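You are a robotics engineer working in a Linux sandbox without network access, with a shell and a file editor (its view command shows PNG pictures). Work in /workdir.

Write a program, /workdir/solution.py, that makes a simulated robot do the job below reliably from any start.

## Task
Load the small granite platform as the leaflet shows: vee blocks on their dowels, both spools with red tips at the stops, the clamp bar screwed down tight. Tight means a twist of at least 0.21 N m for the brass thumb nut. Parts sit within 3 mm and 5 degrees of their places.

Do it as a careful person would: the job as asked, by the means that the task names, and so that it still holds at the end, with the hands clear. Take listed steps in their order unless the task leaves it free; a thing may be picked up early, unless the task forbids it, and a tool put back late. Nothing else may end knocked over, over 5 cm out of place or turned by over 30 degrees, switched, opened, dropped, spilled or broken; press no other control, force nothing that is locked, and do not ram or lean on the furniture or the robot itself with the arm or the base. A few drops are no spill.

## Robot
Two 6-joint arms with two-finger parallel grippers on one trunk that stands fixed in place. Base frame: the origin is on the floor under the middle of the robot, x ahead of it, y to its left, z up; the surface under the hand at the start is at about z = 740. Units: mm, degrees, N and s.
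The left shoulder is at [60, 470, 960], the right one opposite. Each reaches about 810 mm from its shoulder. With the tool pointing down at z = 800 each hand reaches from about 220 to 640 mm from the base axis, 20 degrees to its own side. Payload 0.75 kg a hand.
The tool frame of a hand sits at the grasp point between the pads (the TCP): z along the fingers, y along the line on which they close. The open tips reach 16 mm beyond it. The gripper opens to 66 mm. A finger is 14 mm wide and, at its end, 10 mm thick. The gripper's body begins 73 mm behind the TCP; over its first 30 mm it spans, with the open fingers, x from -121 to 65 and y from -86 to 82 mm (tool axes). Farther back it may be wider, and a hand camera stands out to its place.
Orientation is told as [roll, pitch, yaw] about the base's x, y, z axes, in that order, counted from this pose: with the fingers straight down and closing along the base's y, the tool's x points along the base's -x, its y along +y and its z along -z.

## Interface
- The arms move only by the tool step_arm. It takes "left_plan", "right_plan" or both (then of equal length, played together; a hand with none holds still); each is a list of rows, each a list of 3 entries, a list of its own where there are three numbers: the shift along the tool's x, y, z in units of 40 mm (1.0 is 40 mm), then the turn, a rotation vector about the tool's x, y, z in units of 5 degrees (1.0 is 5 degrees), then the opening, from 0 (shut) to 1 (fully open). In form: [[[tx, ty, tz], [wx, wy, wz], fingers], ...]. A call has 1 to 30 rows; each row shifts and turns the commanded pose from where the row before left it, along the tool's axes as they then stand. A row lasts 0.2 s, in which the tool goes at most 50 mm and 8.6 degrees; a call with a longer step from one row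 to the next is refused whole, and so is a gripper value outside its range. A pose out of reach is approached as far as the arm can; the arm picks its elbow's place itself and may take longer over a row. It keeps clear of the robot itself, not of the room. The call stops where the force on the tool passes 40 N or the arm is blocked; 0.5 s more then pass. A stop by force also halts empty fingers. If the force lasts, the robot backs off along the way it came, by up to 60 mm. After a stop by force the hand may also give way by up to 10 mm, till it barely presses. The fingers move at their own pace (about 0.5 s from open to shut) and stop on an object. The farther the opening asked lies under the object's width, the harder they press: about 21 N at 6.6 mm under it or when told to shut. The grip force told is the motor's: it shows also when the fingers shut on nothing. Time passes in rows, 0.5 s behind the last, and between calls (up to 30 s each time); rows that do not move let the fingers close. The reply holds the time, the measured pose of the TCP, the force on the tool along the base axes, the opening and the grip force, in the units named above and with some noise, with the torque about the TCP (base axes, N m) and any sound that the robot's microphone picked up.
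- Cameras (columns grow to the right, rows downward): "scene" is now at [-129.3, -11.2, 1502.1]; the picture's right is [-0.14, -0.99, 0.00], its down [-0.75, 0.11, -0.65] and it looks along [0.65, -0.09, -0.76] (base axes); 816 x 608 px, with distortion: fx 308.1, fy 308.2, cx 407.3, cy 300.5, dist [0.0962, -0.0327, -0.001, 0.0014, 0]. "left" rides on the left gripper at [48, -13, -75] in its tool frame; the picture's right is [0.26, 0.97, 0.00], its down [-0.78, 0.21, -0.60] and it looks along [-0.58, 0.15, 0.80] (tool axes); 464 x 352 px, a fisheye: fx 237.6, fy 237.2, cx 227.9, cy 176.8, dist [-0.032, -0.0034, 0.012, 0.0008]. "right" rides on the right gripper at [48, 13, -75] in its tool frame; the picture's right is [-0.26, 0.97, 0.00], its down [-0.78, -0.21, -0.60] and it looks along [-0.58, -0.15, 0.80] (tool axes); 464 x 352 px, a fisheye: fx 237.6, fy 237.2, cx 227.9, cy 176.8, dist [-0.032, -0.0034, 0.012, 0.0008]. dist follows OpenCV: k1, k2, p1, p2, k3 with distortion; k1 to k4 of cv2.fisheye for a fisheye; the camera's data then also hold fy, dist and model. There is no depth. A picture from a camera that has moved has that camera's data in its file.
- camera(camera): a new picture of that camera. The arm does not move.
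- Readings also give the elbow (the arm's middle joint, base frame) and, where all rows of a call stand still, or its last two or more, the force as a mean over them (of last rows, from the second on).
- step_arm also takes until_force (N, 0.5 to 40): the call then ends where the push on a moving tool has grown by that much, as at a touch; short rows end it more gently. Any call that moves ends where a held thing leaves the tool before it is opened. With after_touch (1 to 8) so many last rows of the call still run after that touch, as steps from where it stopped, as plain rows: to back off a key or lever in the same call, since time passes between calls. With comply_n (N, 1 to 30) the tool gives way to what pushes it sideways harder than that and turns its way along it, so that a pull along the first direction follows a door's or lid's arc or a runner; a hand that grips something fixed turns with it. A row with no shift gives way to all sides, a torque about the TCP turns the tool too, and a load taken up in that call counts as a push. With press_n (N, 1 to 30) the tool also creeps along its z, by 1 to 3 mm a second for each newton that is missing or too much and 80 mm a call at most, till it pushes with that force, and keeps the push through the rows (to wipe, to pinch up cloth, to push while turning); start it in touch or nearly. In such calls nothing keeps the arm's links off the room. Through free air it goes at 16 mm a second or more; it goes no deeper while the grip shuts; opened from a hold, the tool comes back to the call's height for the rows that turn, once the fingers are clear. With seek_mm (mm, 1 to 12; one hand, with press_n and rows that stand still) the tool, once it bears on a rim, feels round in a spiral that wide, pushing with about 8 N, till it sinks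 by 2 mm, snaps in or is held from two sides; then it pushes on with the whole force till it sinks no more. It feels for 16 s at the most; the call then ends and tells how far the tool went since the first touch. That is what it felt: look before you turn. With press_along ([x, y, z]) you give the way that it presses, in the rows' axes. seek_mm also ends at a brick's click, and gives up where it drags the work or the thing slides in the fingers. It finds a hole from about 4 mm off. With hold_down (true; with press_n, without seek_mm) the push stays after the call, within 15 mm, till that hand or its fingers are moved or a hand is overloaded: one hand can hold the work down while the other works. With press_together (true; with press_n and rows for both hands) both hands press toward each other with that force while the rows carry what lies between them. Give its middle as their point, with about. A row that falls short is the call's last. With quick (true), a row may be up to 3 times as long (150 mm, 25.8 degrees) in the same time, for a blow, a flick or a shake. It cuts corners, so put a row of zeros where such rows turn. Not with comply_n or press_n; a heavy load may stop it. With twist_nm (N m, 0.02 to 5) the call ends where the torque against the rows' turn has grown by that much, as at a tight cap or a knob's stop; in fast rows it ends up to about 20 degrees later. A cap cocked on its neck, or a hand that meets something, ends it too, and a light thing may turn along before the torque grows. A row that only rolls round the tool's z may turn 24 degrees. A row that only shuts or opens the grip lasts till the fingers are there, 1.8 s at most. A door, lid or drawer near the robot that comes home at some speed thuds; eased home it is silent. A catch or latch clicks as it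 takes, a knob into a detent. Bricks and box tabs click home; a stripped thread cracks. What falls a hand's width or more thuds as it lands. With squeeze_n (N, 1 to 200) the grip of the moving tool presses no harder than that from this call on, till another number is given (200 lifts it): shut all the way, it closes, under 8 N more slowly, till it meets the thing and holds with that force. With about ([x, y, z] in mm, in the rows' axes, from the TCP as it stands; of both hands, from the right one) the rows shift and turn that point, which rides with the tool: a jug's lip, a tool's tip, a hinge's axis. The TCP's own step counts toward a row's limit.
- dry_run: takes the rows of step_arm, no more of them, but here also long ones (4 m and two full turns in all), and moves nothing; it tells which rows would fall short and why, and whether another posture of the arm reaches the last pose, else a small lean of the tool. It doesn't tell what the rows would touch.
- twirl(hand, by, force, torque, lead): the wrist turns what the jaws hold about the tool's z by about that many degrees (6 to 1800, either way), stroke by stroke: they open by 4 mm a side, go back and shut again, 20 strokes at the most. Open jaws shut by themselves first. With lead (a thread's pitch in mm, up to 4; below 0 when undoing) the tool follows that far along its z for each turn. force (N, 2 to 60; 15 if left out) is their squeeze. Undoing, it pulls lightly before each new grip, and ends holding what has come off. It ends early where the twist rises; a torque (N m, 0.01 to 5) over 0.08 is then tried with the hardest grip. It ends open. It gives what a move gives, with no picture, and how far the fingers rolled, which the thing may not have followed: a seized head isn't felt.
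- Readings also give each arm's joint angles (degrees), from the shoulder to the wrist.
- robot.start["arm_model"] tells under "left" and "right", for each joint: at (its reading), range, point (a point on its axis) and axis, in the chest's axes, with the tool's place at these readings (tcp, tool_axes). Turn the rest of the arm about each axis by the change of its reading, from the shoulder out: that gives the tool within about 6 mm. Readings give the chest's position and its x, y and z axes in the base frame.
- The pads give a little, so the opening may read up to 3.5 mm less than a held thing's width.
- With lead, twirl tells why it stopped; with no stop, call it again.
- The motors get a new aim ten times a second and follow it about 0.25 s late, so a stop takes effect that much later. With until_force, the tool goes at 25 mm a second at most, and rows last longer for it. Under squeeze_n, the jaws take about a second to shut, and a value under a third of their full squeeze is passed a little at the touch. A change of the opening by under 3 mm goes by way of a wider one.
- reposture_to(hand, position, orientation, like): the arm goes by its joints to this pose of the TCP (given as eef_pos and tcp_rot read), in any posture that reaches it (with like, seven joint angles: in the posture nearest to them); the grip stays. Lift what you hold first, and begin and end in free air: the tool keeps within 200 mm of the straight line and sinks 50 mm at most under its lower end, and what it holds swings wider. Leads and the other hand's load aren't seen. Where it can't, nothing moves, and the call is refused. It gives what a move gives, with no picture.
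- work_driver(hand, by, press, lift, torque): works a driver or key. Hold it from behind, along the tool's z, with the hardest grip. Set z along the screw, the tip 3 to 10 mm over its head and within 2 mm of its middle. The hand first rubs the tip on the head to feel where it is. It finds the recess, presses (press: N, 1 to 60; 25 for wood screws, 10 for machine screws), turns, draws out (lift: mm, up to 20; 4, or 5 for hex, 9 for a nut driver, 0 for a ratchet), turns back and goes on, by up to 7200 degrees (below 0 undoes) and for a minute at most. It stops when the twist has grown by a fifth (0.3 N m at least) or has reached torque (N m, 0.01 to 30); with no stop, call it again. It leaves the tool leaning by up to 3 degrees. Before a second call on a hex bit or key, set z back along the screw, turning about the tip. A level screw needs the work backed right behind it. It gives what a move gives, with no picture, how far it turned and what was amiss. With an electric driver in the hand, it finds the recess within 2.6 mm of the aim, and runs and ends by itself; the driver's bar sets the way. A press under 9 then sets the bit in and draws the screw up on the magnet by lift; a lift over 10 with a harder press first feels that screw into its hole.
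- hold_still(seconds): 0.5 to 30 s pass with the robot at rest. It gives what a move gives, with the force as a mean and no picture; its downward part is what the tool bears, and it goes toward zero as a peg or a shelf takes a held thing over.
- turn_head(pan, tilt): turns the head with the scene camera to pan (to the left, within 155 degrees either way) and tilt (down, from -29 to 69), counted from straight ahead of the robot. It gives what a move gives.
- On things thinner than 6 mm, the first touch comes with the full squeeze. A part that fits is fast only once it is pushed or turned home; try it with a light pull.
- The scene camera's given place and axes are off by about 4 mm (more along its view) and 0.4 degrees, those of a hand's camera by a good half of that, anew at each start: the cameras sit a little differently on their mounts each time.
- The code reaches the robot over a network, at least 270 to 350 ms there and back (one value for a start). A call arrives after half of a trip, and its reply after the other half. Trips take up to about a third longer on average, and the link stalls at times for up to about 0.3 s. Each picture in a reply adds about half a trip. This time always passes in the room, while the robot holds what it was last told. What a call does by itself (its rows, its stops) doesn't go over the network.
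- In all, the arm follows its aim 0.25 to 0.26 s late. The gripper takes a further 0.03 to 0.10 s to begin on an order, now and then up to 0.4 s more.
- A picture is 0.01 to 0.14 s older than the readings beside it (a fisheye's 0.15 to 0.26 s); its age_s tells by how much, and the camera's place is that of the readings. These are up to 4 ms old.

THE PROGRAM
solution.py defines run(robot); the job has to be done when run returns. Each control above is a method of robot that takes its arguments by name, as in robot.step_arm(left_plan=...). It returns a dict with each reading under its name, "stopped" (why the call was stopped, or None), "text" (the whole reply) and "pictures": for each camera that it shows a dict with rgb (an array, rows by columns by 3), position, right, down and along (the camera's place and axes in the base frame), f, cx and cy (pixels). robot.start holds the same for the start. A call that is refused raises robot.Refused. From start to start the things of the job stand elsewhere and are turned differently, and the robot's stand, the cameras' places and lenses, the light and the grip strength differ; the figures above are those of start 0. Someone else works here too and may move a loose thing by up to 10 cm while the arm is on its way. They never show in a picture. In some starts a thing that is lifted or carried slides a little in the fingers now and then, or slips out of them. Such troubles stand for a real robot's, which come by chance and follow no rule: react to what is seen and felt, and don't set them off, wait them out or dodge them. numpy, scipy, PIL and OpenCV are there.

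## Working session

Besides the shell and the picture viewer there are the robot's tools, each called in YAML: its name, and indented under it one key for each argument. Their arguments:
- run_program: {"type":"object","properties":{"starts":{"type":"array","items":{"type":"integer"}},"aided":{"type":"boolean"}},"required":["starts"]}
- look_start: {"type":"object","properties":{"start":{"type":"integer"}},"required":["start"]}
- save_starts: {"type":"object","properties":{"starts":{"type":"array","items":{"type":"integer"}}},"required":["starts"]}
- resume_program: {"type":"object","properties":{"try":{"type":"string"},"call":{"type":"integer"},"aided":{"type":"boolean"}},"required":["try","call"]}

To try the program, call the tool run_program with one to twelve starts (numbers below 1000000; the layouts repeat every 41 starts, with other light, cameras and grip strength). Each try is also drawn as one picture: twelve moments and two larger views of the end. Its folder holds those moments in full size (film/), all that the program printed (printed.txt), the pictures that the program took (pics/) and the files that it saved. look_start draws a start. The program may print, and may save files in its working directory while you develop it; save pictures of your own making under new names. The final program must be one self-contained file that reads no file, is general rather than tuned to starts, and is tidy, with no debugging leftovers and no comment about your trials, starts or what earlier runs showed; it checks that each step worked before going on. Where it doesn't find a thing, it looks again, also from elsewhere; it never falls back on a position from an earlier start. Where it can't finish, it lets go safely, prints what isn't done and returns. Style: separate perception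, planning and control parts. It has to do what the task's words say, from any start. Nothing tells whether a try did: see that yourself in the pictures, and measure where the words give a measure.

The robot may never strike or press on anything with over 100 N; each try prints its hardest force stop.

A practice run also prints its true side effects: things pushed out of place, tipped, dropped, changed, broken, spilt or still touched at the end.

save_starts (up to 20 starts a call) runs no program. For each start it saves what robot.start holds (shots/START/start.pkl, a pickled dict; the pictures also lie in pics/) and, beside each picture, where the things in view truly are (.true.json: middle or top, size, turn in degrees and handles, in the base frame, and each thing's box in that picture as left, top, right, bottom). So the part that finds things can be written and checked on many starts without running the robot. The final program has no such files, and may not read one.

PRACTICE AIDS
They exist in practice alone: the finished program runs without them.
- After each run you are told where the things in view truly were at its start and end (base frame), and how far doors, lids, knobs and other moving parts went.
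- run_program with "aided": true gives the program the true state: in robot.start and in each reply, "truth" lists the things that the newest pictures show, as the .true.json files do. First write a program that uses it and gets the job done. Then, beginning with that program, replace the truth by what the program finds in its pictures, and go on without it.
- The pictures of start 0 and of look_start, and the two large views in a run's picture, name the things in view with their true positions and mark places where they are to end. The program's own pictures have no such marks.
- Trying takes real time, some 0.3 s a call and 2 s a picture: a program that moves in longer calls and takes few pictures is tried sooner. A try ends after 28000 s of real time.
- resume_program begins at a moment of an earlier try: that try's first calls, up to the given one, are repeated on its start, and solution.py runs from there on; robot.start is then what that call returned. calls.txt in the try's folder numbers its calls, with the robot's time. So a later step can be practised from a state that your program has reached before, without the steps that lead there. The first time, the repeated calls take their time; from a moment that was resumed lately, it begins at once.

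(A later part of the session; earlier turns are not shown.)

```bash
cd /workdir; cat src/d_control.py; cat dev/full.py dev/guard.py dev/trace.py dev/res.py dev/drops.py
```

```text
# ======================================================================================
# Control
# ======================================================================================

def note(*words):
    """Development trace."""


class Link:
    """The robot with its newest readings."""

    def __init__(self, robot):
        self.robot, self.readings = robot, dict(robot.start)

    def call(self, name, **arguments):
        try:
            reply = getattr(self.robot, name)(**arguments)
        except self.robot.Refused as refusal:
            raise Setback(f'{name} was refused: {refusal}') from None
        self.readings.update(reply)
        return reply

    def picture(self, camera):
        return Picture(self.call('camera', camera=camera)['pictures'][camera])


class Arm:
    """Moves one arm along joint paths and makes up for the sag and friction of its joints."""

    SAG = rad([0, 0.19, 0.08, 0, 0.17, 0])          # for each N m of the arm's own weight
    GIVE = rad([1.0, 0.22, 0.25, 0.7, 1.2, 4.0])    # for each N m from outside

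    def __init__(self, link, side):
        self.link, self.side, self.model = link, side, Kinematics(side)
        self.goal = self.q              # where the motors' aim takes the joints if nothing is in the way
        self.slack = np.zeros(6)        # how far the aim is ahead of that, within the joints' friction
        self.command = self.aim(self.goal, self.slack)
        self.fingers = FULL_OPENING

    def reading(self, name):
        return np.array(self.link.readings[f'{self.side}_{name}'], float)

    @property
    def read_pose(self):
        rotation = Rotation.from_euler('xyz', self.reading('tcp_rot'), degrees=True).as_matrix()
        return frame(rotation * [-1, 1, -1], self.reading('eef_pos'))

    @property
    def q(self):
        return self.model.solve(self.read_pose)[0]

    @property
    def opening(self):
        return float(self.reading('opening'))

    def friction(self, q):
        """How far an aim has to be ahead before the joint slides."""
        return rad([0.15, 0.53, 0.4, 0.1, 0.21, 0.12] + np.abs(self.model.load(q)) * [0, 0.08, 0, 0, 0, 0])

    def aim(self, goal, ahead):
        return self.model.pose(goal + ahead - self.SAG * self.model.load(goal))

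    def bend(self, goal, push):
        """How far the joints give way when the tool pushes with a force, given in N along the base's axes."""
        tool, points, axes = self.model.chain(goal)
        return self.GIVE * (np.cross(axes, tool[:3, 3] - points) @ push) / 1000

    def take_stock(self):
        """In free air: go on from the joints' readings, and put a part of what they are off down to the aim."""
        q = self.q
        off = untwist(inv(self.model.pose(self.goal)) @ self.read_pose)
        note('      stock', off[:3], deg(off[3:]), deg(q - self.goal), self.side, 'J', (deg([q, self.goal, self.slack, self.friction(q)]).round(2).tolist()))
        size = norm(off[:3]) / 5 + deg(norm(off[3:]))
        self.command = self.command @ twist(off * np.clip(0.2 + 0.3 * size, 0.35, 0.8))
        self.goal, self.slack = q, self.model.solve(self.command)[0] + self.SAG * self.model.load(q) - q

    def rows_to(self, goal, keenness=8.0, push=None, stride=1.0):
        """The rows that take the joints to a goal, where the tool is to `push` on what it touches."""
        band = self.friction(goal)
        self.slack = np.clip(self.slack + np.clip(keenness * (goal - self.goal), -2 * band, 2 * band), -band, band)
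        a, b = self.command, self.aim(goal, self.slack + (0 if push is None else self.bend(goal, push)))
        self.goal, self.command, step = goal, b, untwist(inv(a) @ b)
        ways = [a] + between(a, b, int(max(norm(step[:3]) / 47, deg(norm(step[3:])) / 8.2) / stride) + 1)
        steps = [untwist(inv(c) @ d) for c, d in zip(ways, ways[1:])]
        return [[(s[:3] / 40).tolist(), (deg(s[3:]) / 5).tolist(), self.fingers / FULL_OPENING] for s in steps]

    def finger_rows(self, *openings):
        self.fingers = float(np.clip(openings[-1], 0, FULL_OPENING))
        return [[[0, 0, 0], [0, 0, 0], float(np.clip(opening / FULL_OPENING, 0, 1))] for opening in openings]

    def send(self, rows, **options):
        """Play rows; tells why the robot stopped, if it did."""
        for k in range(0, len(rows), 30):
            stopped = self.link.call('step_arm', **{self.side + '_plan': rows[k:k + 30]}, **options)['stopped']
            if stopped:
                self.start_afresh()
                return stopped
        return None

    def play(self, goals, keenness=8.0, pushes=None, **options):
        pushes = pushes or [None] * len(goals)
        return self.send([row for goal, push in zip(goals, pushes) for row in self.rows_to(goal, keenness, push)], **options)

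    def relax(self):
        """Aim at the place where the joints are, so that the tool stops pushing on what it touches."""
        self.goal, self.slack = self.q, self.friction(self.q) * [0, 1, 0, 0, 0, 0]
        self.play([self.goal])

    def start_afresh(self):
        """After a stop the robot's aim is the pose that it reads."""
        self.goal, self.slack, self.command = self.q, self.SAG * self.model.load(self.q), self.read_pose

    def follow(self, goal, pace, **options):
        """Go straight, in the joints, to a goal at about `pace` mm a row."""
        start = self.goal
        ways = [self.model.pose(start + (goal - start) * s) for s in np.linspace(0, 1, 7)]
        steps = np.array([untwist(inv(a) @ b) for a, b in zip(ways, ways[1:])])
        size = 6 * max(norm(steps[:, :3], axis=1).max(), 250 * norm(steps[:, 3:], axis=1).max())
        count = int(max(size, 200 * np.abs(goal - start).max()) / pace) + 1
        return self.play([start + (goal - start) * k / count for k in range(1, count + 1)], **options)

    def set_fingers(self, opening):
        self.send(self.finger_rows(opening))

    def close_on(self, width):
        """Shut the fingers, slowly where they meet a thing of about this width."""
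        self.send(self.finger_rows(width + 2, width - 3, 0))


class Hand(Arm):
    """An arm with its camera, moving to true poses in the room."""

    def __init__(self, link, side):
        super().__init__(link, side)
        self.home = self.model.solve(tool_pose([320, 270 * SIDES[side], 1000]))[0]
        self.parking = self.model.solve(tool_pose([290, 430 * SIDES[side], 1010]))[0]
        self.start_pose, self.room, self.calibration = self.read_pose, None, None
        self.part = None                # the part between the fingers
        self.gripped = self.held = None     # its pose in the tool's frame when it was gripped, and as last seen

    @property
    def tool(self):
        return self.calibration.tool(self.q)

    def joints(self, tool, point=PAD):
        """The readings for a pose; at the end of its reach the tool leans outward a little, about a point."""
        pivot = carry(tool, point)
        axis = unit(np.cross(tool[:3, 2], pivot - self.model.shoulder))
        for lean in rad(np.arange(0, 6.1, 0.5)):
            q, left = self.calibration.joints(turned_about(tool, twist(np.r_[0, 0, 0, axis * lean]), pivot))
            if left > 3 and self.model.leeway(q) > rad(-1):
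                return q
        raise Setback(f'a pose is out of the {self.side} hand\'s reach')

    def look(self):
        return Sight(self.link.picture(self.side), self.calibration, self.opening + 2.0 * (self.part is not None),
                     self.room)

    def skin(self):
        points, margins = hand_skin(self.side, max(self.opening, self.fingers))
        if self.part is None:
            return points, margins
        load = carry(self.held, part_skin(self.part.kind))
        return np.r_[points, load], np.r_[margins, np.full(len(load), 2.0)]

    def free_move(self, goal, pace):
        self.take_stock()
        stopped = self.follow(goal, pace)
        if stopped:
            raise Setback(f'the {self.side} hand stopped: {stopped}')

    def travel(self, goal):
        """Go round the things in the room to a posture."""
        self.calibration.local = np.eye(4)
        way = plan_way(self, Obstacles.of(self.room), self.q, goal, *self.skin())
        for k, waypoint in enumerate(way):
            near = norm(self.calibration.tool(waypoint)[:3, 3] - self.tool[:3, 3]) < 140 and k in (0, len(way) - 1)
            self.free_move(waypoint, 18 if near else 34 if self.part is None else 28)

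    def park(self):
        if np.abs(self.q - self.parking).max() > rad(4):
            self.travel(self.parking)

    def miss(self, tool, point=PAD):
        """How far a point of the tool, and the tool's turn, are from where they are to be; in the tool's axes."""
        return untwist(shift(-np.asarray(point)) @ inv(self.tool) @ tool @ shift(point))

    def nudge(self, tool, point=PAD):
        """One short step in free air toward a pose; what is right already is left as it is."""
        self.take_stock()
        miss = self.miss(tool, point)
        if norm(miss[:3]) > 5 or norm(miss[3:]) > rad(3):
            stopped = self.follow(self.joints(tool, point), 8)
        else:
            slope = self.model.jacobian(self.goal)
            slope[:3] += np.cross(slope[3:].T, point).T
            weigh = np.kron(np.eye(2), self.tool[:3, :3]) * np.r_[1, 1, 0.4, [1 / rad(0.6)] * 3][:, None]
            slope, miss = weigh @ slope, weigh @ miss
            change = np.linalg.solve(slope.T @ slope + np.eye(6) / rad(2.0) ** 2, slope.T @ miss)
            stopped = self.play([self.goal + change], keenness=25)
        if stopped:
            raise Setback(f'the {self.side} hand met something: {stopped}')

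    def settle(self, tool, tolerance):
        """Come to rest at a pose in free air."""
        for attempt in range(4):
            miss = self.miss(tool)
            miss, turned = self.tool[:3, :3] @ miss[:3] * [1, 1, 0.6], deg(norm(miss[3:]))
            if norm(miss) < tolerance and turned < tolerance:
                return
            if attempt > 1 and norm(miss) > 5:
                raise Setback(f'the {self.side} hand does not get to its place')
            self.nudge(tool)

    def glide(self, tools, **options):
        """Pass through poses, one a row, going on from the last aim whatever the tool touches."""
        return self.play([self.joints(tool) for tool in tools], **options)

LIMIT=6500
_step=Job.step
def _traced(self):
    checkpoint(self,'step');return _step(self)
Job.step=_traced
_fill,_tighten=Job.fill,Job.tighten
def _f(self,seat): _fill(self,seat);say('filled',seat.name)
def _t(self,seat): _tighten(self,seat);say("tight" if seat in self.tight else "snug",seat.name)
Job.fill,Job.tighten=_f,_t
MOST_SETBACKS=9
_call2=Link.call
_T={}
def _truthful(self,name,**a):
    r=_call2(self,name,**a);t=r.get('truth')
    if t is not None:
        t=t.get('things',t) if isinstance(t,dict) else t
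        for x in t:
            key=str({k:v for k,v in x.items() if k not in('box','size','foot_top_z')})
            if _T.get(key,-9)<_L[1]-40: note('        TRUE',key.replace('.0','').replace("'",''))
            _T[key]=_L[1]
        self.readings.pop('truth',None);_T['last']=t
    return r
Link.call=_truthful


import os as _os, sys as _sys, threading as _threading, time as _time, traceback as _traceback
_plain_run = run


def run(robot):
    def _bite():
        print('WATCHDOG', flush=True)
        for f in _sys._current_frames().values():
            print(''.join(_traceback.format_stack(f)[-6:]), flush=True)
        _os._exit(3)
    dog = _threading.Timer(globals().get('LIMIT', 900), _bite)
    dog.daemon = True
    dog.start()
    t0 = _time.time()
    try:
        _plain_run(robot)
    finally:
        dog.cancel()
        print('real', round(_time.time() - t0), 'cpu', round(_time.process_time()), flush=True)

import pickle as _pickle, sys as _sys2, types as _types, io as _io
np.set_printoptions(precision=1,suppress=True,linewidth=220)
_L=[None,0,None]
_log=open('log.txt','w')
def note(*w):
    print('[%d %s]'%(_L[1],_L[0].readings.get('clock') if _L[0] else ''),*w,file=_log,flush=True)
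def say(*w):
    note(*w);print('[%d %s]'%(_L[1],_L[0].readings.get('clock') if _L[0] else ''),*w,flush=True)
_call=Link.call
def _counted(self,name,**a):
    _L[0]=self;_L[1]+=1
    r=_call(self,name,**a)
    if name=='camera':
        Image.fromarray(np.asarray(r['pictures'][a['camera']]['rgb'])[...,:3]).save('c%04d_%s.jpg'%(_L[1],a['camera']),quality=92)
    else:
        for s in SIDES:
            if s+'_plan' in a or a.get('hand')==s:
                note('      .',name,s,len(a.get(s+'_plan',())),np.array(r[s+'_eef_pos']),'F',np.array(r[s+'_ft_force']),'T',np.array(r[s+'_ft_torque'])*10,'o',r[s+'_opening'],r[s+'_grasp_force'],r['stopped'] or '',r.get('sound') or '')
    return r
from PIL import Image
Link.call=_counted
def _shared():
    return list(KINDS)+list(SEATS)+[k.shape for k in KINDS]
def _module():
    m=_types.ModuleType(__name__);m.__dict__.update(globals());_sys2.modules[__name__]=m
def checkpoint(state,tag=''):
    _module();link=_L[0];sh=_shared()
    class P(_pickle.Pickler):
        def persistent_id(s,o):
            if o is link.robot: return 'robot'
            for i,x in enumerate(sh):
                if o is x: return i
    pics=link.readings.pop('pictures',None)
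    with open('ck_%d.pkl'%_L[1],'wb') as f: P(f).dump((link,state))
    note('CHECKPOINT',tag)
def restore(robot,run,call):
    _module();sh=_shared()
    class U(_pickle.Unpickler):
        def persistent_load(s,i): return robot if i=='robot' else sh[i]
    link,state=U(open('/workdir/runs/%s/ck_%d.pkl'%(run,call),'rb')).load()
    _L[0],_L[1]=link,call
    link.readings.update(robot.start)
    return state

def go_on(robot,run,call):
    job=restore(robot,run,call)
    for k,v in dict(ready=True,upset=set(),setbacks=0,snug=set(job.tight)).items():
        if not hasattr(job,k): setattr(job,k,v)
    job.setbacks=0
    return job

# development only: lets parts fall on purpose
_rng=[None];_budget={}
_travel=Hand.travel
def _dropping(self,goal):
    if _rng[0] is None:
        _rng[0]=np.random.default_rng(int(abs(self.link.robot.start['left_eef_pos'][0])*10)+SEED);_budget.update({VEE:2,SPOOL:1,BAR:1,NUT:1})
    r=_rng[0];part=self.part
    if part is not None and _budget[part.kind]>0:
        target=self.calibration.tool(goal)[:3,3];over=norm(target[:2]-self.room.platform[:2,3])<130
        if r.random()<({VEE:.55,SPOOL:.65,BAR:1,NUT:.65}[part.kind] if over else .12):
            _budget[part.kind]-=1
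            self.calibration.local=np.eye(4)
            way=plan_way(self,Obstacles.of(self.room),self.q,goal,*self.skin())
            k=len(way)-1 if r.random()<.4 or len(way)<2 else len(way)-2
            for w in way[:k]: self.free_move(w,28)
            f=r.uniform(.45,1);self.free_move(self.goal+(way[k]-self.goal)*f,28)
            say('DROP',part.kind.name,carry(self.tool@self.held,part.kind.middle).round())
            self.set_fingers(self.opening+7);self.set_fingers(0)
            self.link.picture('scene')
            say('   fell',[(x['centre'],x.get('yaw'),x.get('tilt')) for x in _T.get('last',[]) if part.kind.name in x['name'] and 'pallet' not in x['name']],'platform',self.room.platform[:2,3].round())
            raise Setback('dropped')
    return _travel(self,goal)
Hand.travel=_dropping
def _skip(self,seat): (self.tight if seat in self.snug else self.snug).add(seat)
Job.tighten=_skip
MOST_SETBACKS=16
SEED=0
LIMIT=4200
```

```bash
cd /workdir; cat src/a_geometry.py
```

```text
"""Load the granite platform: four vee blocks, two spools, the clamp bar and two thumb nuts.

Units are mm and radians unless a name says otherwise; poses are 4 x 4 matrices.
The file has five parts: models, perception, planning, control and the job itself.
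"""
import functools
import heapq
import itertools

import cv2
import numpy as np
from scipy.spatial import ConvexHull
from scipy.spatial.transform import Rotation

inv = np.linalg.inv
norm = np.linalg.norm
rad = np.radians
deg = np.degrees


class Setback(Exception):
    """A step did not work out; the job looks again and plans anew."""


# ======================================================================================
# Models: poses, the shapes of the things, the arm
# ======================================================================================

def frame(rotation=None, position=(0, 0, 0)):
    pose = np.eye(4)
    if rotation is not None:
        pose[:3, :3] = rotation
    pose[:3, 3] = position
    return pose


def shift(*position):
    return frame(None, np.ravel(position))


def turn(axis, angle):
    """The pose that turns about the x, y or z axis (0, 1, 2)."""
    i, j = (axis + 1) % 3, (axis + 2) % 3
    pose = np.eye(4)
    pose[i, i] = pose[j, j] = np.cos(angle)
    pose[j, i] = np.sin(angle)
    pose[i, j] = -pose[j, i]
    return pose


def twist(vector):
    """The pose with a shift (first three numbers) and a rotation vector (last three)."""
    return frame(Rotation.from_rotvec(vector[3:]).as_matrix(), vector[:3])


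def untwist(pose):
    return np.r_[pose[:3, 3], Rotation.from_matrix(pose[:3, :3]).as_rotvec()]


def carry(pose, points):
    return np.asarray(points, float) @ pose[:3, :3].T + pose[:3, 3]


def unit(vectors):
    return vectors / np.maximum(norm(vectors, axis=-1, keepdims=True), 1e-12)


def least_turn(a, b):
    """The smallest rotation that takes direction a to direction b."""
    axis = np.cross(a, b)
    return twist(np.r_[0, 0, 0, unit(axis) * np.arctan2(norm(axis), np.dot(a, b))])


def turned_about(pose, rotation, point):
    return shift(point) @ rotation @ shift(-np.asarray(point)) @ pose


def offset(pose, aim):
    """How far a pose is shifted and turned from an aim, in the room's axes."""
    return untwist(shift(-aim[:3, 3]) @ pose @ inv(aim) @ shift(aim[:3, 3]))


def between(a, b, count):
    """Poses on the straight way from a (left out) to b."""
    step = untwist(inv(a) @ b)
    return [a @ twist(step * k / count) for k in range(1, count + 1)]


def box(x0, x1, y0, y1, z0, z1):
    return np.array([(x, y, z) for x in (x0, x1) for y in (y0, y1) for z in (z0, z1)], float)


def cylinder(x, y, radius, z0, z1, sides=20):
    angles = np.arange(sides) * 2 * np.pi / sides
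    return np.array([(x + radius * np.cos(a), y + radius * np.sin(a), z) for z in (z0, z1) for a in angles])


class Solid:
    """A convex piece of one paint."""

    def __init__(self, corners, paint):
        self.corners, self.paint = np.asarray(corners, float), paint
        hull = ConvexHull(self.corners)
        _, first, face = np.unique(hull.equations.round(5) + 0.0, axis=0, return_index=True, return_inverse=True)
        face = face.ravel()
        self.planes = hull.equations[first]
        self.edges = np.array([(tri[(k + 1) % 3], tri[(k + 2) % 3], face[i], face[near[k]])
                               for i, (tri, near) in enumerate(zip(hull.simplices, hull.neighbors))
                               for k in range(3) if face[i] < face[near[k]]])
        self.middle = self.corners.mean(0)
        self.radius = norm(self.corners - self.middle, axis=1).max()


class Shape:
    """A rigid thing made of convex pieces."""

    def __init__(self, pieces):
        self.solids = [Solid(corners, paint) for corners, paint in pieces]
        self.corners = np.concatenate([s.corners for s in self.solids])
        self.ends = np.concatenate([s.corners[s.edges[:, :2]] for s in self.solids])
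        self.faces = np.concatenate([s.planes[s.edges[:, 2:]] for s in self.solids])
        owner = np.concatenate([[i] * len(s.edges) for i, s in enumerate(self.solids)])
        self.inside = np.array([s.middle for s in self.solids])[owner]
        self.paints = np.array([s.paint for s in self.solids])[owner]


TABLE_Z = 740.0
PLATE_Z = TABLE_Z + 68      # the platform's frame lies in the middle of the plate's top
POCKET_Z = TABLE_Z + 13     # the floor of the pallet's pockets
SLOT = 38.0                 # the vee blocks stand this far from the middle, along x and y
DOWEL_TOP = 14.0
STUD_Y, POST_TOP, STUD_TOP = 88.0, 46.5, 72.0
STOP_X = 52.0
SPOOL_X, SPOOL_AXIS_Z = 1.5, 32.4
BAR_TOP = 58.2
PITCH, THREAD_START = 1.25, 8.3     # a nut runs down its stud from this height over the bar
STAND = (-600, 186, -700, 700, 0, 840)      # the robot's own table, in the base frame


def platform_pieces():
    """As the cameras see them, with their broken edges."""
    pieces = [(box(-89.8, 89.8, -149.6, 149.6, -62, -12.4), 'granite'),
              (box(-67.6, 67.6, -114.5, 114.5, -12.4, -0.2), 'side'),
              (box(-67.6, 67.6, -114.5, 114.5, -0.2, 0), 'plate')]
    for b in (-1, 1):
        pieces += [(cylinder(0, b * STUD_Y, 8, 0, POST_TOP), 'post'),
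                   (cylinder(0, b * STUD_Y, 3.9, POST_TOP, STUD_TOP - 0.2, 12), 'stud'),
                   (box(STOP_X, 63.2, b * SLOT - 6, b * SLOT + 6, 0, 34.6), 'black')]
        for a in (-1, 1):
            pieces.append((cylinder(a * 55.9, b * 102.9, 4.7, 0, 3.1, 10), 'black'))
            pieces += [(cylinder(a * SLOT, b * (SLOT + d), 3.3, 0, 12.4, 8), 'dowel') for d in (-22, 22)]
    return pieces


def vee_shape():
    """Long side along x, origin in the middle of the underside."""
    pieces = [(box(-28.8, 28.8, -8.7, 8.7, 0, 10.3), 'blue')]
    for s in (-1, 1):
        horn = [(0, 5), (16, 5), (16, 30), (12.7, 30), (0, 17)]
        pieces += [([(s * x, y, z) for x, z in horn for y in (-8.7, 8.7)], 'blue'),
                   (cylinder(s * 22, 0, 3.4, 10.3, 10.32, 12), 'hole')]
    return Shape(pieces)


def spool_shape():
    """Axis along z, red tip up, origin in the middle."""
    steps = [(-49.3, -24.3, 11, 'steel'), (-24.3, -13.7, 9.6, 'steel'), (-13.7, 13.7, 11, 'steel'),
             (13.7, 24, 9.6, 'red'), (24, 41, 11, 'steel'), (41, 49.2, 11, 'red')]
    return Shape([(cylinder(0, 0, r, z0, z1), paint) for z0, z1, r, paint in steps])


def bar_shape():
    """Long side along x, origin under the middle of the pad."""
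    return Shape([(box(-99.7, 99.7, -10.8, 10.8, 3, 15), 'orange'), (box(-60, 60, -9, 9, 0, 3), 'pad')]
                 + [(cylinder(s * STUD_Y, 0, 4.6, 15, 15.02, 14), 'hole') for s in (-1, 1)])


def nut_shape():
    """Axis along z, origin under the hub."""
    return Shape([(cylinder(0, 0, 14.8, 4.8, 17, 28), 'brass'), (cylinder(0, 0, 8, 0, 4.8), 'brass'),
                  (cylinder(0, 0, 4.3, 17, 17.02, 14), 'hole')])


def finger_pieces(grow=0.0):
    """The finger on the tool's +y side with the gripper shut."""
    g = grow
    tip = [(x, y, 15.4 + g) for x in (8.4 + g, -1.5 - g) for y in (-g, 1 + g)]
    tip += [(x, y, -38.6) for x in (19 + g, -20.8 - g) for y in (4.9 - g, 22 + g)]
    outline = [(19.5 + (8.7 + g) * np.cos(a), -50.5 + (8.7 + g) * np.sin(a)) for a in rad(np.arange(-90, 61, 30))]
    outline += [(19 + g, -38.6), (-20.8 - g, -38.6), (-26 - g, -53), (-23 - g, -59.5)]
    root = [(x, y, z) for x, z in outline for y in ((15.4 - z) * 0.09 - g, 24.7 + g)]
    return [np.array(tip), np.array(root), box(-20 - g, 20 + g, 7 - g, 24.7 + g, -76, -59.5)]


def finger_shapes(grow):
    return {s: Shape([(corners * [1, s, 1], 'finger') for corners in finger_pieces(grow)]) for s in (-1, 1)}


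PLATFORM = Shape(platform_pieces())
PALLET = Shape([(box(-75, 75, -35, 35, 0, 35), 'pallet')])
LEAFLET = Shape([(box(0, 3, -210, 210, 0, 305), 'paper')])
LEAFLET_LEAN = rad(30)
FINGER_COVER = finger_shapes(1.0)
FULL_OPENING = 66.0
PAD = np.array([3.0, 0.0, 8.0])     # the middle between the pads, in the tool frame
TIP = np.array([3.4, 0.0, 15.4])    # the middle between the fingers' ends
EYE = np.array([48.0, 0.0, -75.0])  # about where the hand's camera is
# Where room is short the fingers may stay shallow, or lean away from a wall: (mm, degrees, cost)
MAKESHIFTS = [(0, 0, 0.0), (3.5, 0, 0.5), (0.6, -9, 1.0), (0.6, 9, 1.0), (1.2, -17, 2.5), (1.2, 17, 2.5)]


class Kind:
    """A sort of loose part.

    `rests` are the turns in which it lies still, the most useful first; from a turn of `topple` about its x axis it
    still falls back to the first. `twins` are the turns that leave it the same. `bulk` lists boxes and (with a seventh
    entry) cylinders round it. Each of `pinches` is a place between the pads, how far behind the fingertips it is, the
    line on which they close, the width there and a cost.
    """

    def __init__(self, name, shape, paint, rests, topple, twins, bulk, pinches):
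        self.name, self.shape, self.paint, self.bulk = name, shape, paint, bulk
        self.twins, self.round = np.array(twins), len(twins) > 2
        self.least_share = {'red': 0.35, 'brass': 0.42}.get(paint, 0.55)
        self.middle = (shape.corners.min(0) + shape.corners.max(0)) / 2
        self.radius = norm(shape.corners - self.middle, axis=1).max()
        self.mark = np.mean([s.middle for s in shape.solids if s.paint == paint], axis=0)
        self.rests = [self.resting(rest) for rest in rests]
        self.toppling = [self.resting(turn(0, rad(topple * share))) for share in (0.5, 1) if topple]
        grips = []
        for place, depth, line, width, cost in pinches:
            across = unit(np.cross(line, [0, 1.0, 0] if line[2] else [0, 0, -1.0]))
            square = frame(np.c_[across, line, np.cross(across, line)], place)
            grips += [([square @ turn(1, angle) @ shift(0, 0, -back) @ turn(0, rad(lean)) @ shift([0, 0, depth] - TIP)
                        for back, lean, _ in MAKESHIFTS], width, cost) for angle in rad(np.arange(0, 360, 5))]
        makeshifts, self.widths, costs = (np.array(column) for column in zip(*grips))
        self.grips, self.makeshifts = makeshifts[:, 0], makeshifts.swapaxes(0, 1)
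        self.usual = costs < 2
        eyes = self.grips[:, :3, :3] @ EYE + self.grips[:, :3, 3]
        away = norm(eyes - np.clip(eyes, shape.corners.min(0), shape.corners.max(0)), axis=1)
        self.grip_costs = costs + (np.maximum(48 - away, 0) / 9) ** 2

    def resting(self, rotation):
        """The part, turned, with its middle over the origin and its lowest point at z = 0."""
        x, y, _ = carry(rotation, self.middle)
        return shift(-x, -y, -carry(rotation, self.shape.corners)[:, 2].min()) @ rotation

    def lies_level(self, pose):
        return max((self.twins[:, :3, :3] @ rest[2, :3] @ pose[2, :3]).max() for rest in self.rests) > 0.99


def level(angle):
    return np.array([np.cos(angle), np.sin(angle), 0.0])


UP = np.array([0, 0, 1.0])
UPRIGHT, ON_SIDE, UPSIDE_DOWN = np.eye(4), turn(0, np.pi / 2), turn(0, np.pi)
HALF_TURNS = [turn(2, a) for a in (0, np.pi)]
ALL_TURNS = [turn(2, a) for a in rad(np.arange(0, 360, 15))]
VEE = Kind('vee block', vee_shape(), 'blue', [UPRIGHT, ON_SIDE, UPSIDE_DOWN], 24, HALF_TURNS,
           [(-29, 29, -9, 9, 0, 10), (-16, 16, -9, 9, 0, 30)],
           [((0, 0, 24), 5, level(0), 32, 0.0), ((0, 0, 25), 2, level(0), 32, 0.6),
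            ((0, 0, 12), 6, level(np.pi / 2), 18, 0.3)]
           + [((s * 11, 0, 19), 4, level(np.pi / 2), 18, 1.0) for s in (-1, 1)]
           + [((0, 0, 23), 4, level(s * np.arctan2(9, 16)), 36.7, 1.6) for s in (-1, 1)]
           + [((0, 0, 5), 1, level(0), 58, 2.5)]
           + [((x, 0, width / 2), 3, s * UP, width, 2.2) for x, width in ((0, 23), (13, 30), (24, 10)) for s in (-1, 1)])
SPOOL = Kind('spool', spool_shape(), 'red', [turn(1, np.pi / 2), UPRIGHT, UPSIDE_DOWN], 0, ALL_TURNS,
             [(-11, 11, -11, 11, -50, 50, True)],
             [((0, 0, z), 6.5, level(0), 22, abs(z) / 20) for z in (-7, 0, 7)])
BAR = Kind('clamp bar', bar_shape(), 'orange', [UPRIGHT, ON_SIDE, UPSIDE_DOWN], 44, HALF_TURNS,
           [(-100, 100, -11, 11, 0, 15)],
           [((x, 0, 11), 6, level(np.pi / 2), 22, (x / 28) ** 2) for x in range(-50, 51, 10)]
           + [((x, 0, 7.5), 2, s * UP, 15, 2 + x / 20) for x in (0, 20, 40) for s in (-1, 1)])
NUT = Kind('thumb nut', nut_shape(), 'brass', [UPRIGHT, ON_SIDE, UPSIDE_DOWN], 30, ALL_TURNS,
           [(-15, 15, -15, 15, 0, 17, True)],
           [((0, 0, 11), 3, level(0), 30, 0.0)] + [((0, 0, 8.5), 3, s * UP, 17, 2.2) for s in (-1, 1)])
KINDS = (VEE, SPOOL, BAR, NUT)


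class Part:
    """A part, where it was last seen, and other poses that would have looked much the same."""

    def __init__(self, kind, pose, lookalikes=()):
        self.kind, self.pose, self.lookalikes = kind, pose, list(lookalikes)
        self.seen_closely = False

    @property
    def middle(self):
        return carry(self.pose, self.kind.middle)

    @property
    def mark(self):
        """The middle of its paint."""
        return carry(self.pose, self.kind.mark)

    @property
    def in_pocket(self):
        return bool(self.kind is SPOOL and abs(self.pose[2, 2]) > 0.9)

    @property
    def on_platform(self):
        return self.middle[2] > PLATE_Z - 6 and not self.in_pocket

    @property
    def awkward(self):
        """Whether it lies otherwise than flat on the table or upright in a pocket."""
        return self.on_platform or not self.kind.lies_level(self.pose)

    def could_be(self, other):
        return self.kind is other.kind and norm(self.mark - other.mark) < max(25, 0.6 * self.kind.radius)


class Seat:
    """Where a part belongs on the platform; `rise` is how far above it the part is clear of its pins."""

    def __init__(self, name, kind, pose, rise):
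        self.name, self.kind, self.pose, self.rise = name, kind, pose, rise

    @property
    def rests_on(self):
        """The seats that cannot be filled while this one is."""
        below = [seat for seat in SEATS if KINDS.index(seat.kind) < KINDS.index(self.kind)]
        return [seat for seat in below if self.kind is not SPOOL or seat.pose[1, 3] == self.pose[1, 3]]


SIDES = {'left': 1, 'right': -1}
SEATS = ([Seat(f'{row} {side} vee block', VEE, shift(x, s * SLOT, 0) @ turn(2, np.pi / 2), DOWEL_TOP)
          for row, x in (('far', SLOT), ('near', -SLOT)) for side, s in SIDES.items()]
         + [Seat(f'{side} spool', SPOOL, shift(SPOOL_X, s * SLOT, SPOOL_AXIS_Z) @ turn(1, np.pi / 2), 14.0)
            for side, s in SIDES.items()]
         + [Seat('clamp bar', BAR, shift(0, 0, BAR_TOP - 15) @ turn(2, np.pi / 2), STUD_TOP - BAR_TOP + 12)]
         + [Seat(f'{side} thumb nut', NUT, shift(0, s * STUD_Y, BAR_TOP), STUD_TOP - BAR_TOP)
            for side, s in SIDES.items()])


@functools.lru_cache(maxsize=None)
def platform_with(seats):
    """The platform as one shape with the parts in some seats."""
    return Shape(platform_pieces() + [(carry(seat.pose, solid.corners), solid.paint) for seat in seats
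                                      for solid in seat.kind.shape.solids if solid.paint != 'hole'])


class Room:
    """What stands where. All poses are in the base frame as the scene camera first had it."""

    def __init__(self, platform, leaflet):
        self.platform, self.leaflet, self.pallet = platform, leaflet, None
        self.loose, self.seated = [], {}

    def parts(self, without=None):
        return [part for part in self.loose + list(self.seated.values()) if part is not without]

    def lacks(self, kind):
        """Whether a part of this kind is not accounted for."""
        return sum(part.kind is kind for part in self.parts()) < sum(seat.kind is kind for seat in SEATS)

    @property
    def landmark(self):
        """The platform with the vee blocks that are on their dowels."""
        return platform_with(tuple(seat for seat in self.seated if seat.kind is VEE))

    def bodies(self, camera, without=None, without_loose=None, landmark=True):
        """The things' shapes with their poses in a camera's frame, but for one part or the loose ones of a kind."""
        parts = [part for part in self.loose if part.kind is not without_loose]
        parts += [part for part in self.seated.values() if landmark or part.kind is not VEE]
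        things = [(part.kind.shape, part.pose) for part in parts if part is not without]
        things += [(PLATFORM, self.platform)] * landmark + [(PALLET, self.pallet)] * (self.pallet is not None)
        return [(shape, inv(camera) @ pose) for shape, pose in things]

    def in_work_area(self, point):
        """Whether a point is on this job's part of the table and in front of the leaflet."""
        x, y, _ = carry(inv(self.platform), point)
        depth, across, _ = carry(inv(self.leaflet), [point[0], point[1], TABLE_Z])
        return -300 < x < 260 and abs(y) < 600 and (depth < 0 or abs(across) > 230)

    def is_safe(self, point, on_platform):
        """Whether a point is well away from the edges of the plate, or of the table."""
        x, y, _ = carry(inv(self.platform), point)
        return abs(x) < 60 and abs(y) < 108 if on_platform else x > -245 and y > -385

    def floors(self, point, slack):
        """The heights of the level faces on which a part near a point may stand."""
        x, y, _ = np.abs(carry(inv(self.platform), point))
        on_slab, on_plate = max(x - 90, y - 150), max(x - 68, y - 115)
        return ([TABLE_Z] * int(on_slab > -slack) + [PLATE_Z] * int(on_plate < slack)
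                + [PLATE_Z - 12] * int(on_slab < slack and on_plate > -slack))


class Kinematics:
    """One arm; the joints are waist, shoulder, elbow, forearm roll, wrist pitch and tool roll."""

    UPPER, CRANK, FORE, HAND = 300.0, 60.0, 300.0, 199.7
    LOW, HIGH = rad([-170, -95, 12, -168, 12, -168]), rad([170, 68.5, 160, 168, 118, 168])

    def __init__(self, side):
        self.sign = 1 if side == 'right' else -1
        self.shoulder = np.array([60.0, -470.0 * self.sign, 960.0])

    def from_reading(self, angles):
        s = self.sign
        return rad(np.array(angles, float)[[0, 1, 3, 4, 5, 6]]) * [s, 1, 1, s, 1, s]

    def chain(self, q):
        """The tool's pose, and a point and the direction of each joint's axis."""
        waist = shift(self.shoulder) @ turn(2, q[0])
        elbow = waist @ turn(1, q[1]) @ shift(self.CRANK, 0, self.UPPER) @ turn(1, q[2])
        wrist = elbow @ shift(0, 0, self.FORE) @ turn(2, q[3])
        tool = wrist @ turn(1, q[4]) @ turn(2, q[5]) @ shift(0, 0, self.HAND)
        points = np.array([waist[:3, 3]] * 2 + [elbow[:3, 3]] + [wrist[:3, 3]] * 3)
        axes = np.array([waist[:3, 2], waist[:3, 1], waist[:3, 1], elbow[:3, 2], wrist[:3, 1], tool[:3, 2]])
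        return tool, points, axes

    def pose(self, q):
        return self.chain(q)[0]

    def jacobian(self, q):
        """The tool's shift and turn, in its own axes, for each joint."""
        tool, points, axes = self.chain(q)
        return np.c_[np.cross(axes, tool[:3, 3] - points) @ tool[:3, :3], axes @ tool[:3, :3]].T

    def load(self, q, payload=0.0):
        """The torque of gravity on each joint in N m."""
        tool, points, axes = self.chain(q)
        elbow, wrist = points[2], points[3]
        masses = [(0.8, (points[1] + 2 * elbow) / 3, 2), (0.32, (2 * elbow + wrist) / 3, 3),
                  (0.41, 0.15 * elbow + 0.85 * wrist, 4), (0.12, wrist + 45 * tool[:3, 2], 5),
                  (0.75, carry(tool, [-25, 0, -100]), 6), (payload, tool[:3, 3], 6)]
        torque = np.zeros(6)
        for mass, place, count in masses:
            arm = place - points[:count]
            torque[:count] += 9.81e-3 * mass * (arm[:, 0] * axes[:count, 1] - arm[:, 1] * axes[:count, 0])
        return torque

    def solve(self, poses):
        """Joint angles for one or many tool poses, and the reach that is left over in mm."""
        poses = np.asarray(poses)
        wrist = poses[..., :3, 3] - self.HAND * poses[..., :3, 2] - self.shoulder
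        upper, crank = np.hypot(self.UPPER, self.CRANK), np.arctan2(self.CRANK, self.UPPER)
        span = norm(wrist, axis=-1)
        bend = np.arccos(np.clip((span ** 2 - upper ** 2 - self.FORE ** 2) / (2 * upper * self.FORE), -1, 1))
        waist = np.arctan2(wrist[..., 1], wrist[..., 0])
        lift = (np.arctan2(np.hypot(wrist[..., 0], wrist[..., 1]), wrist[..., 2])
                - np.arctan2(self.FORE * np.sin(bend), upper + self.FORE * np.cos(bend)))
        cw, sw, cf, sf = np.cos(waist), np.sin(waist), np.cos(lift + bend), np.sin(lift + bend)
        forearm = np.stack([np.stack([cw * cf, sw * cf, -sf], -1), np.stack([-sw, cw, 0 * cw], -1),
                            np.stack([cw * sf, sw * sf, cf], -1)], -2)
        m = forearm @ poses[..., :3, :3]
        q = np.stack([waist, lift - crank, bend + crank, np.arctan2(m[..., 1, 2], m[..., 0, 2]),
                      np.arccos(np.clip(m[..., 2, 2], -1, 1)), np.arctan2(m[..., 2, 1], -m[..., 2, 0])], -1)
        return q, upper + self.FORE - span

    def leeway(self, q):
        """How far the joints are from their limits."""
        return np.minimum(q - self.LOW, self.HIGH - q).min(-1)
```

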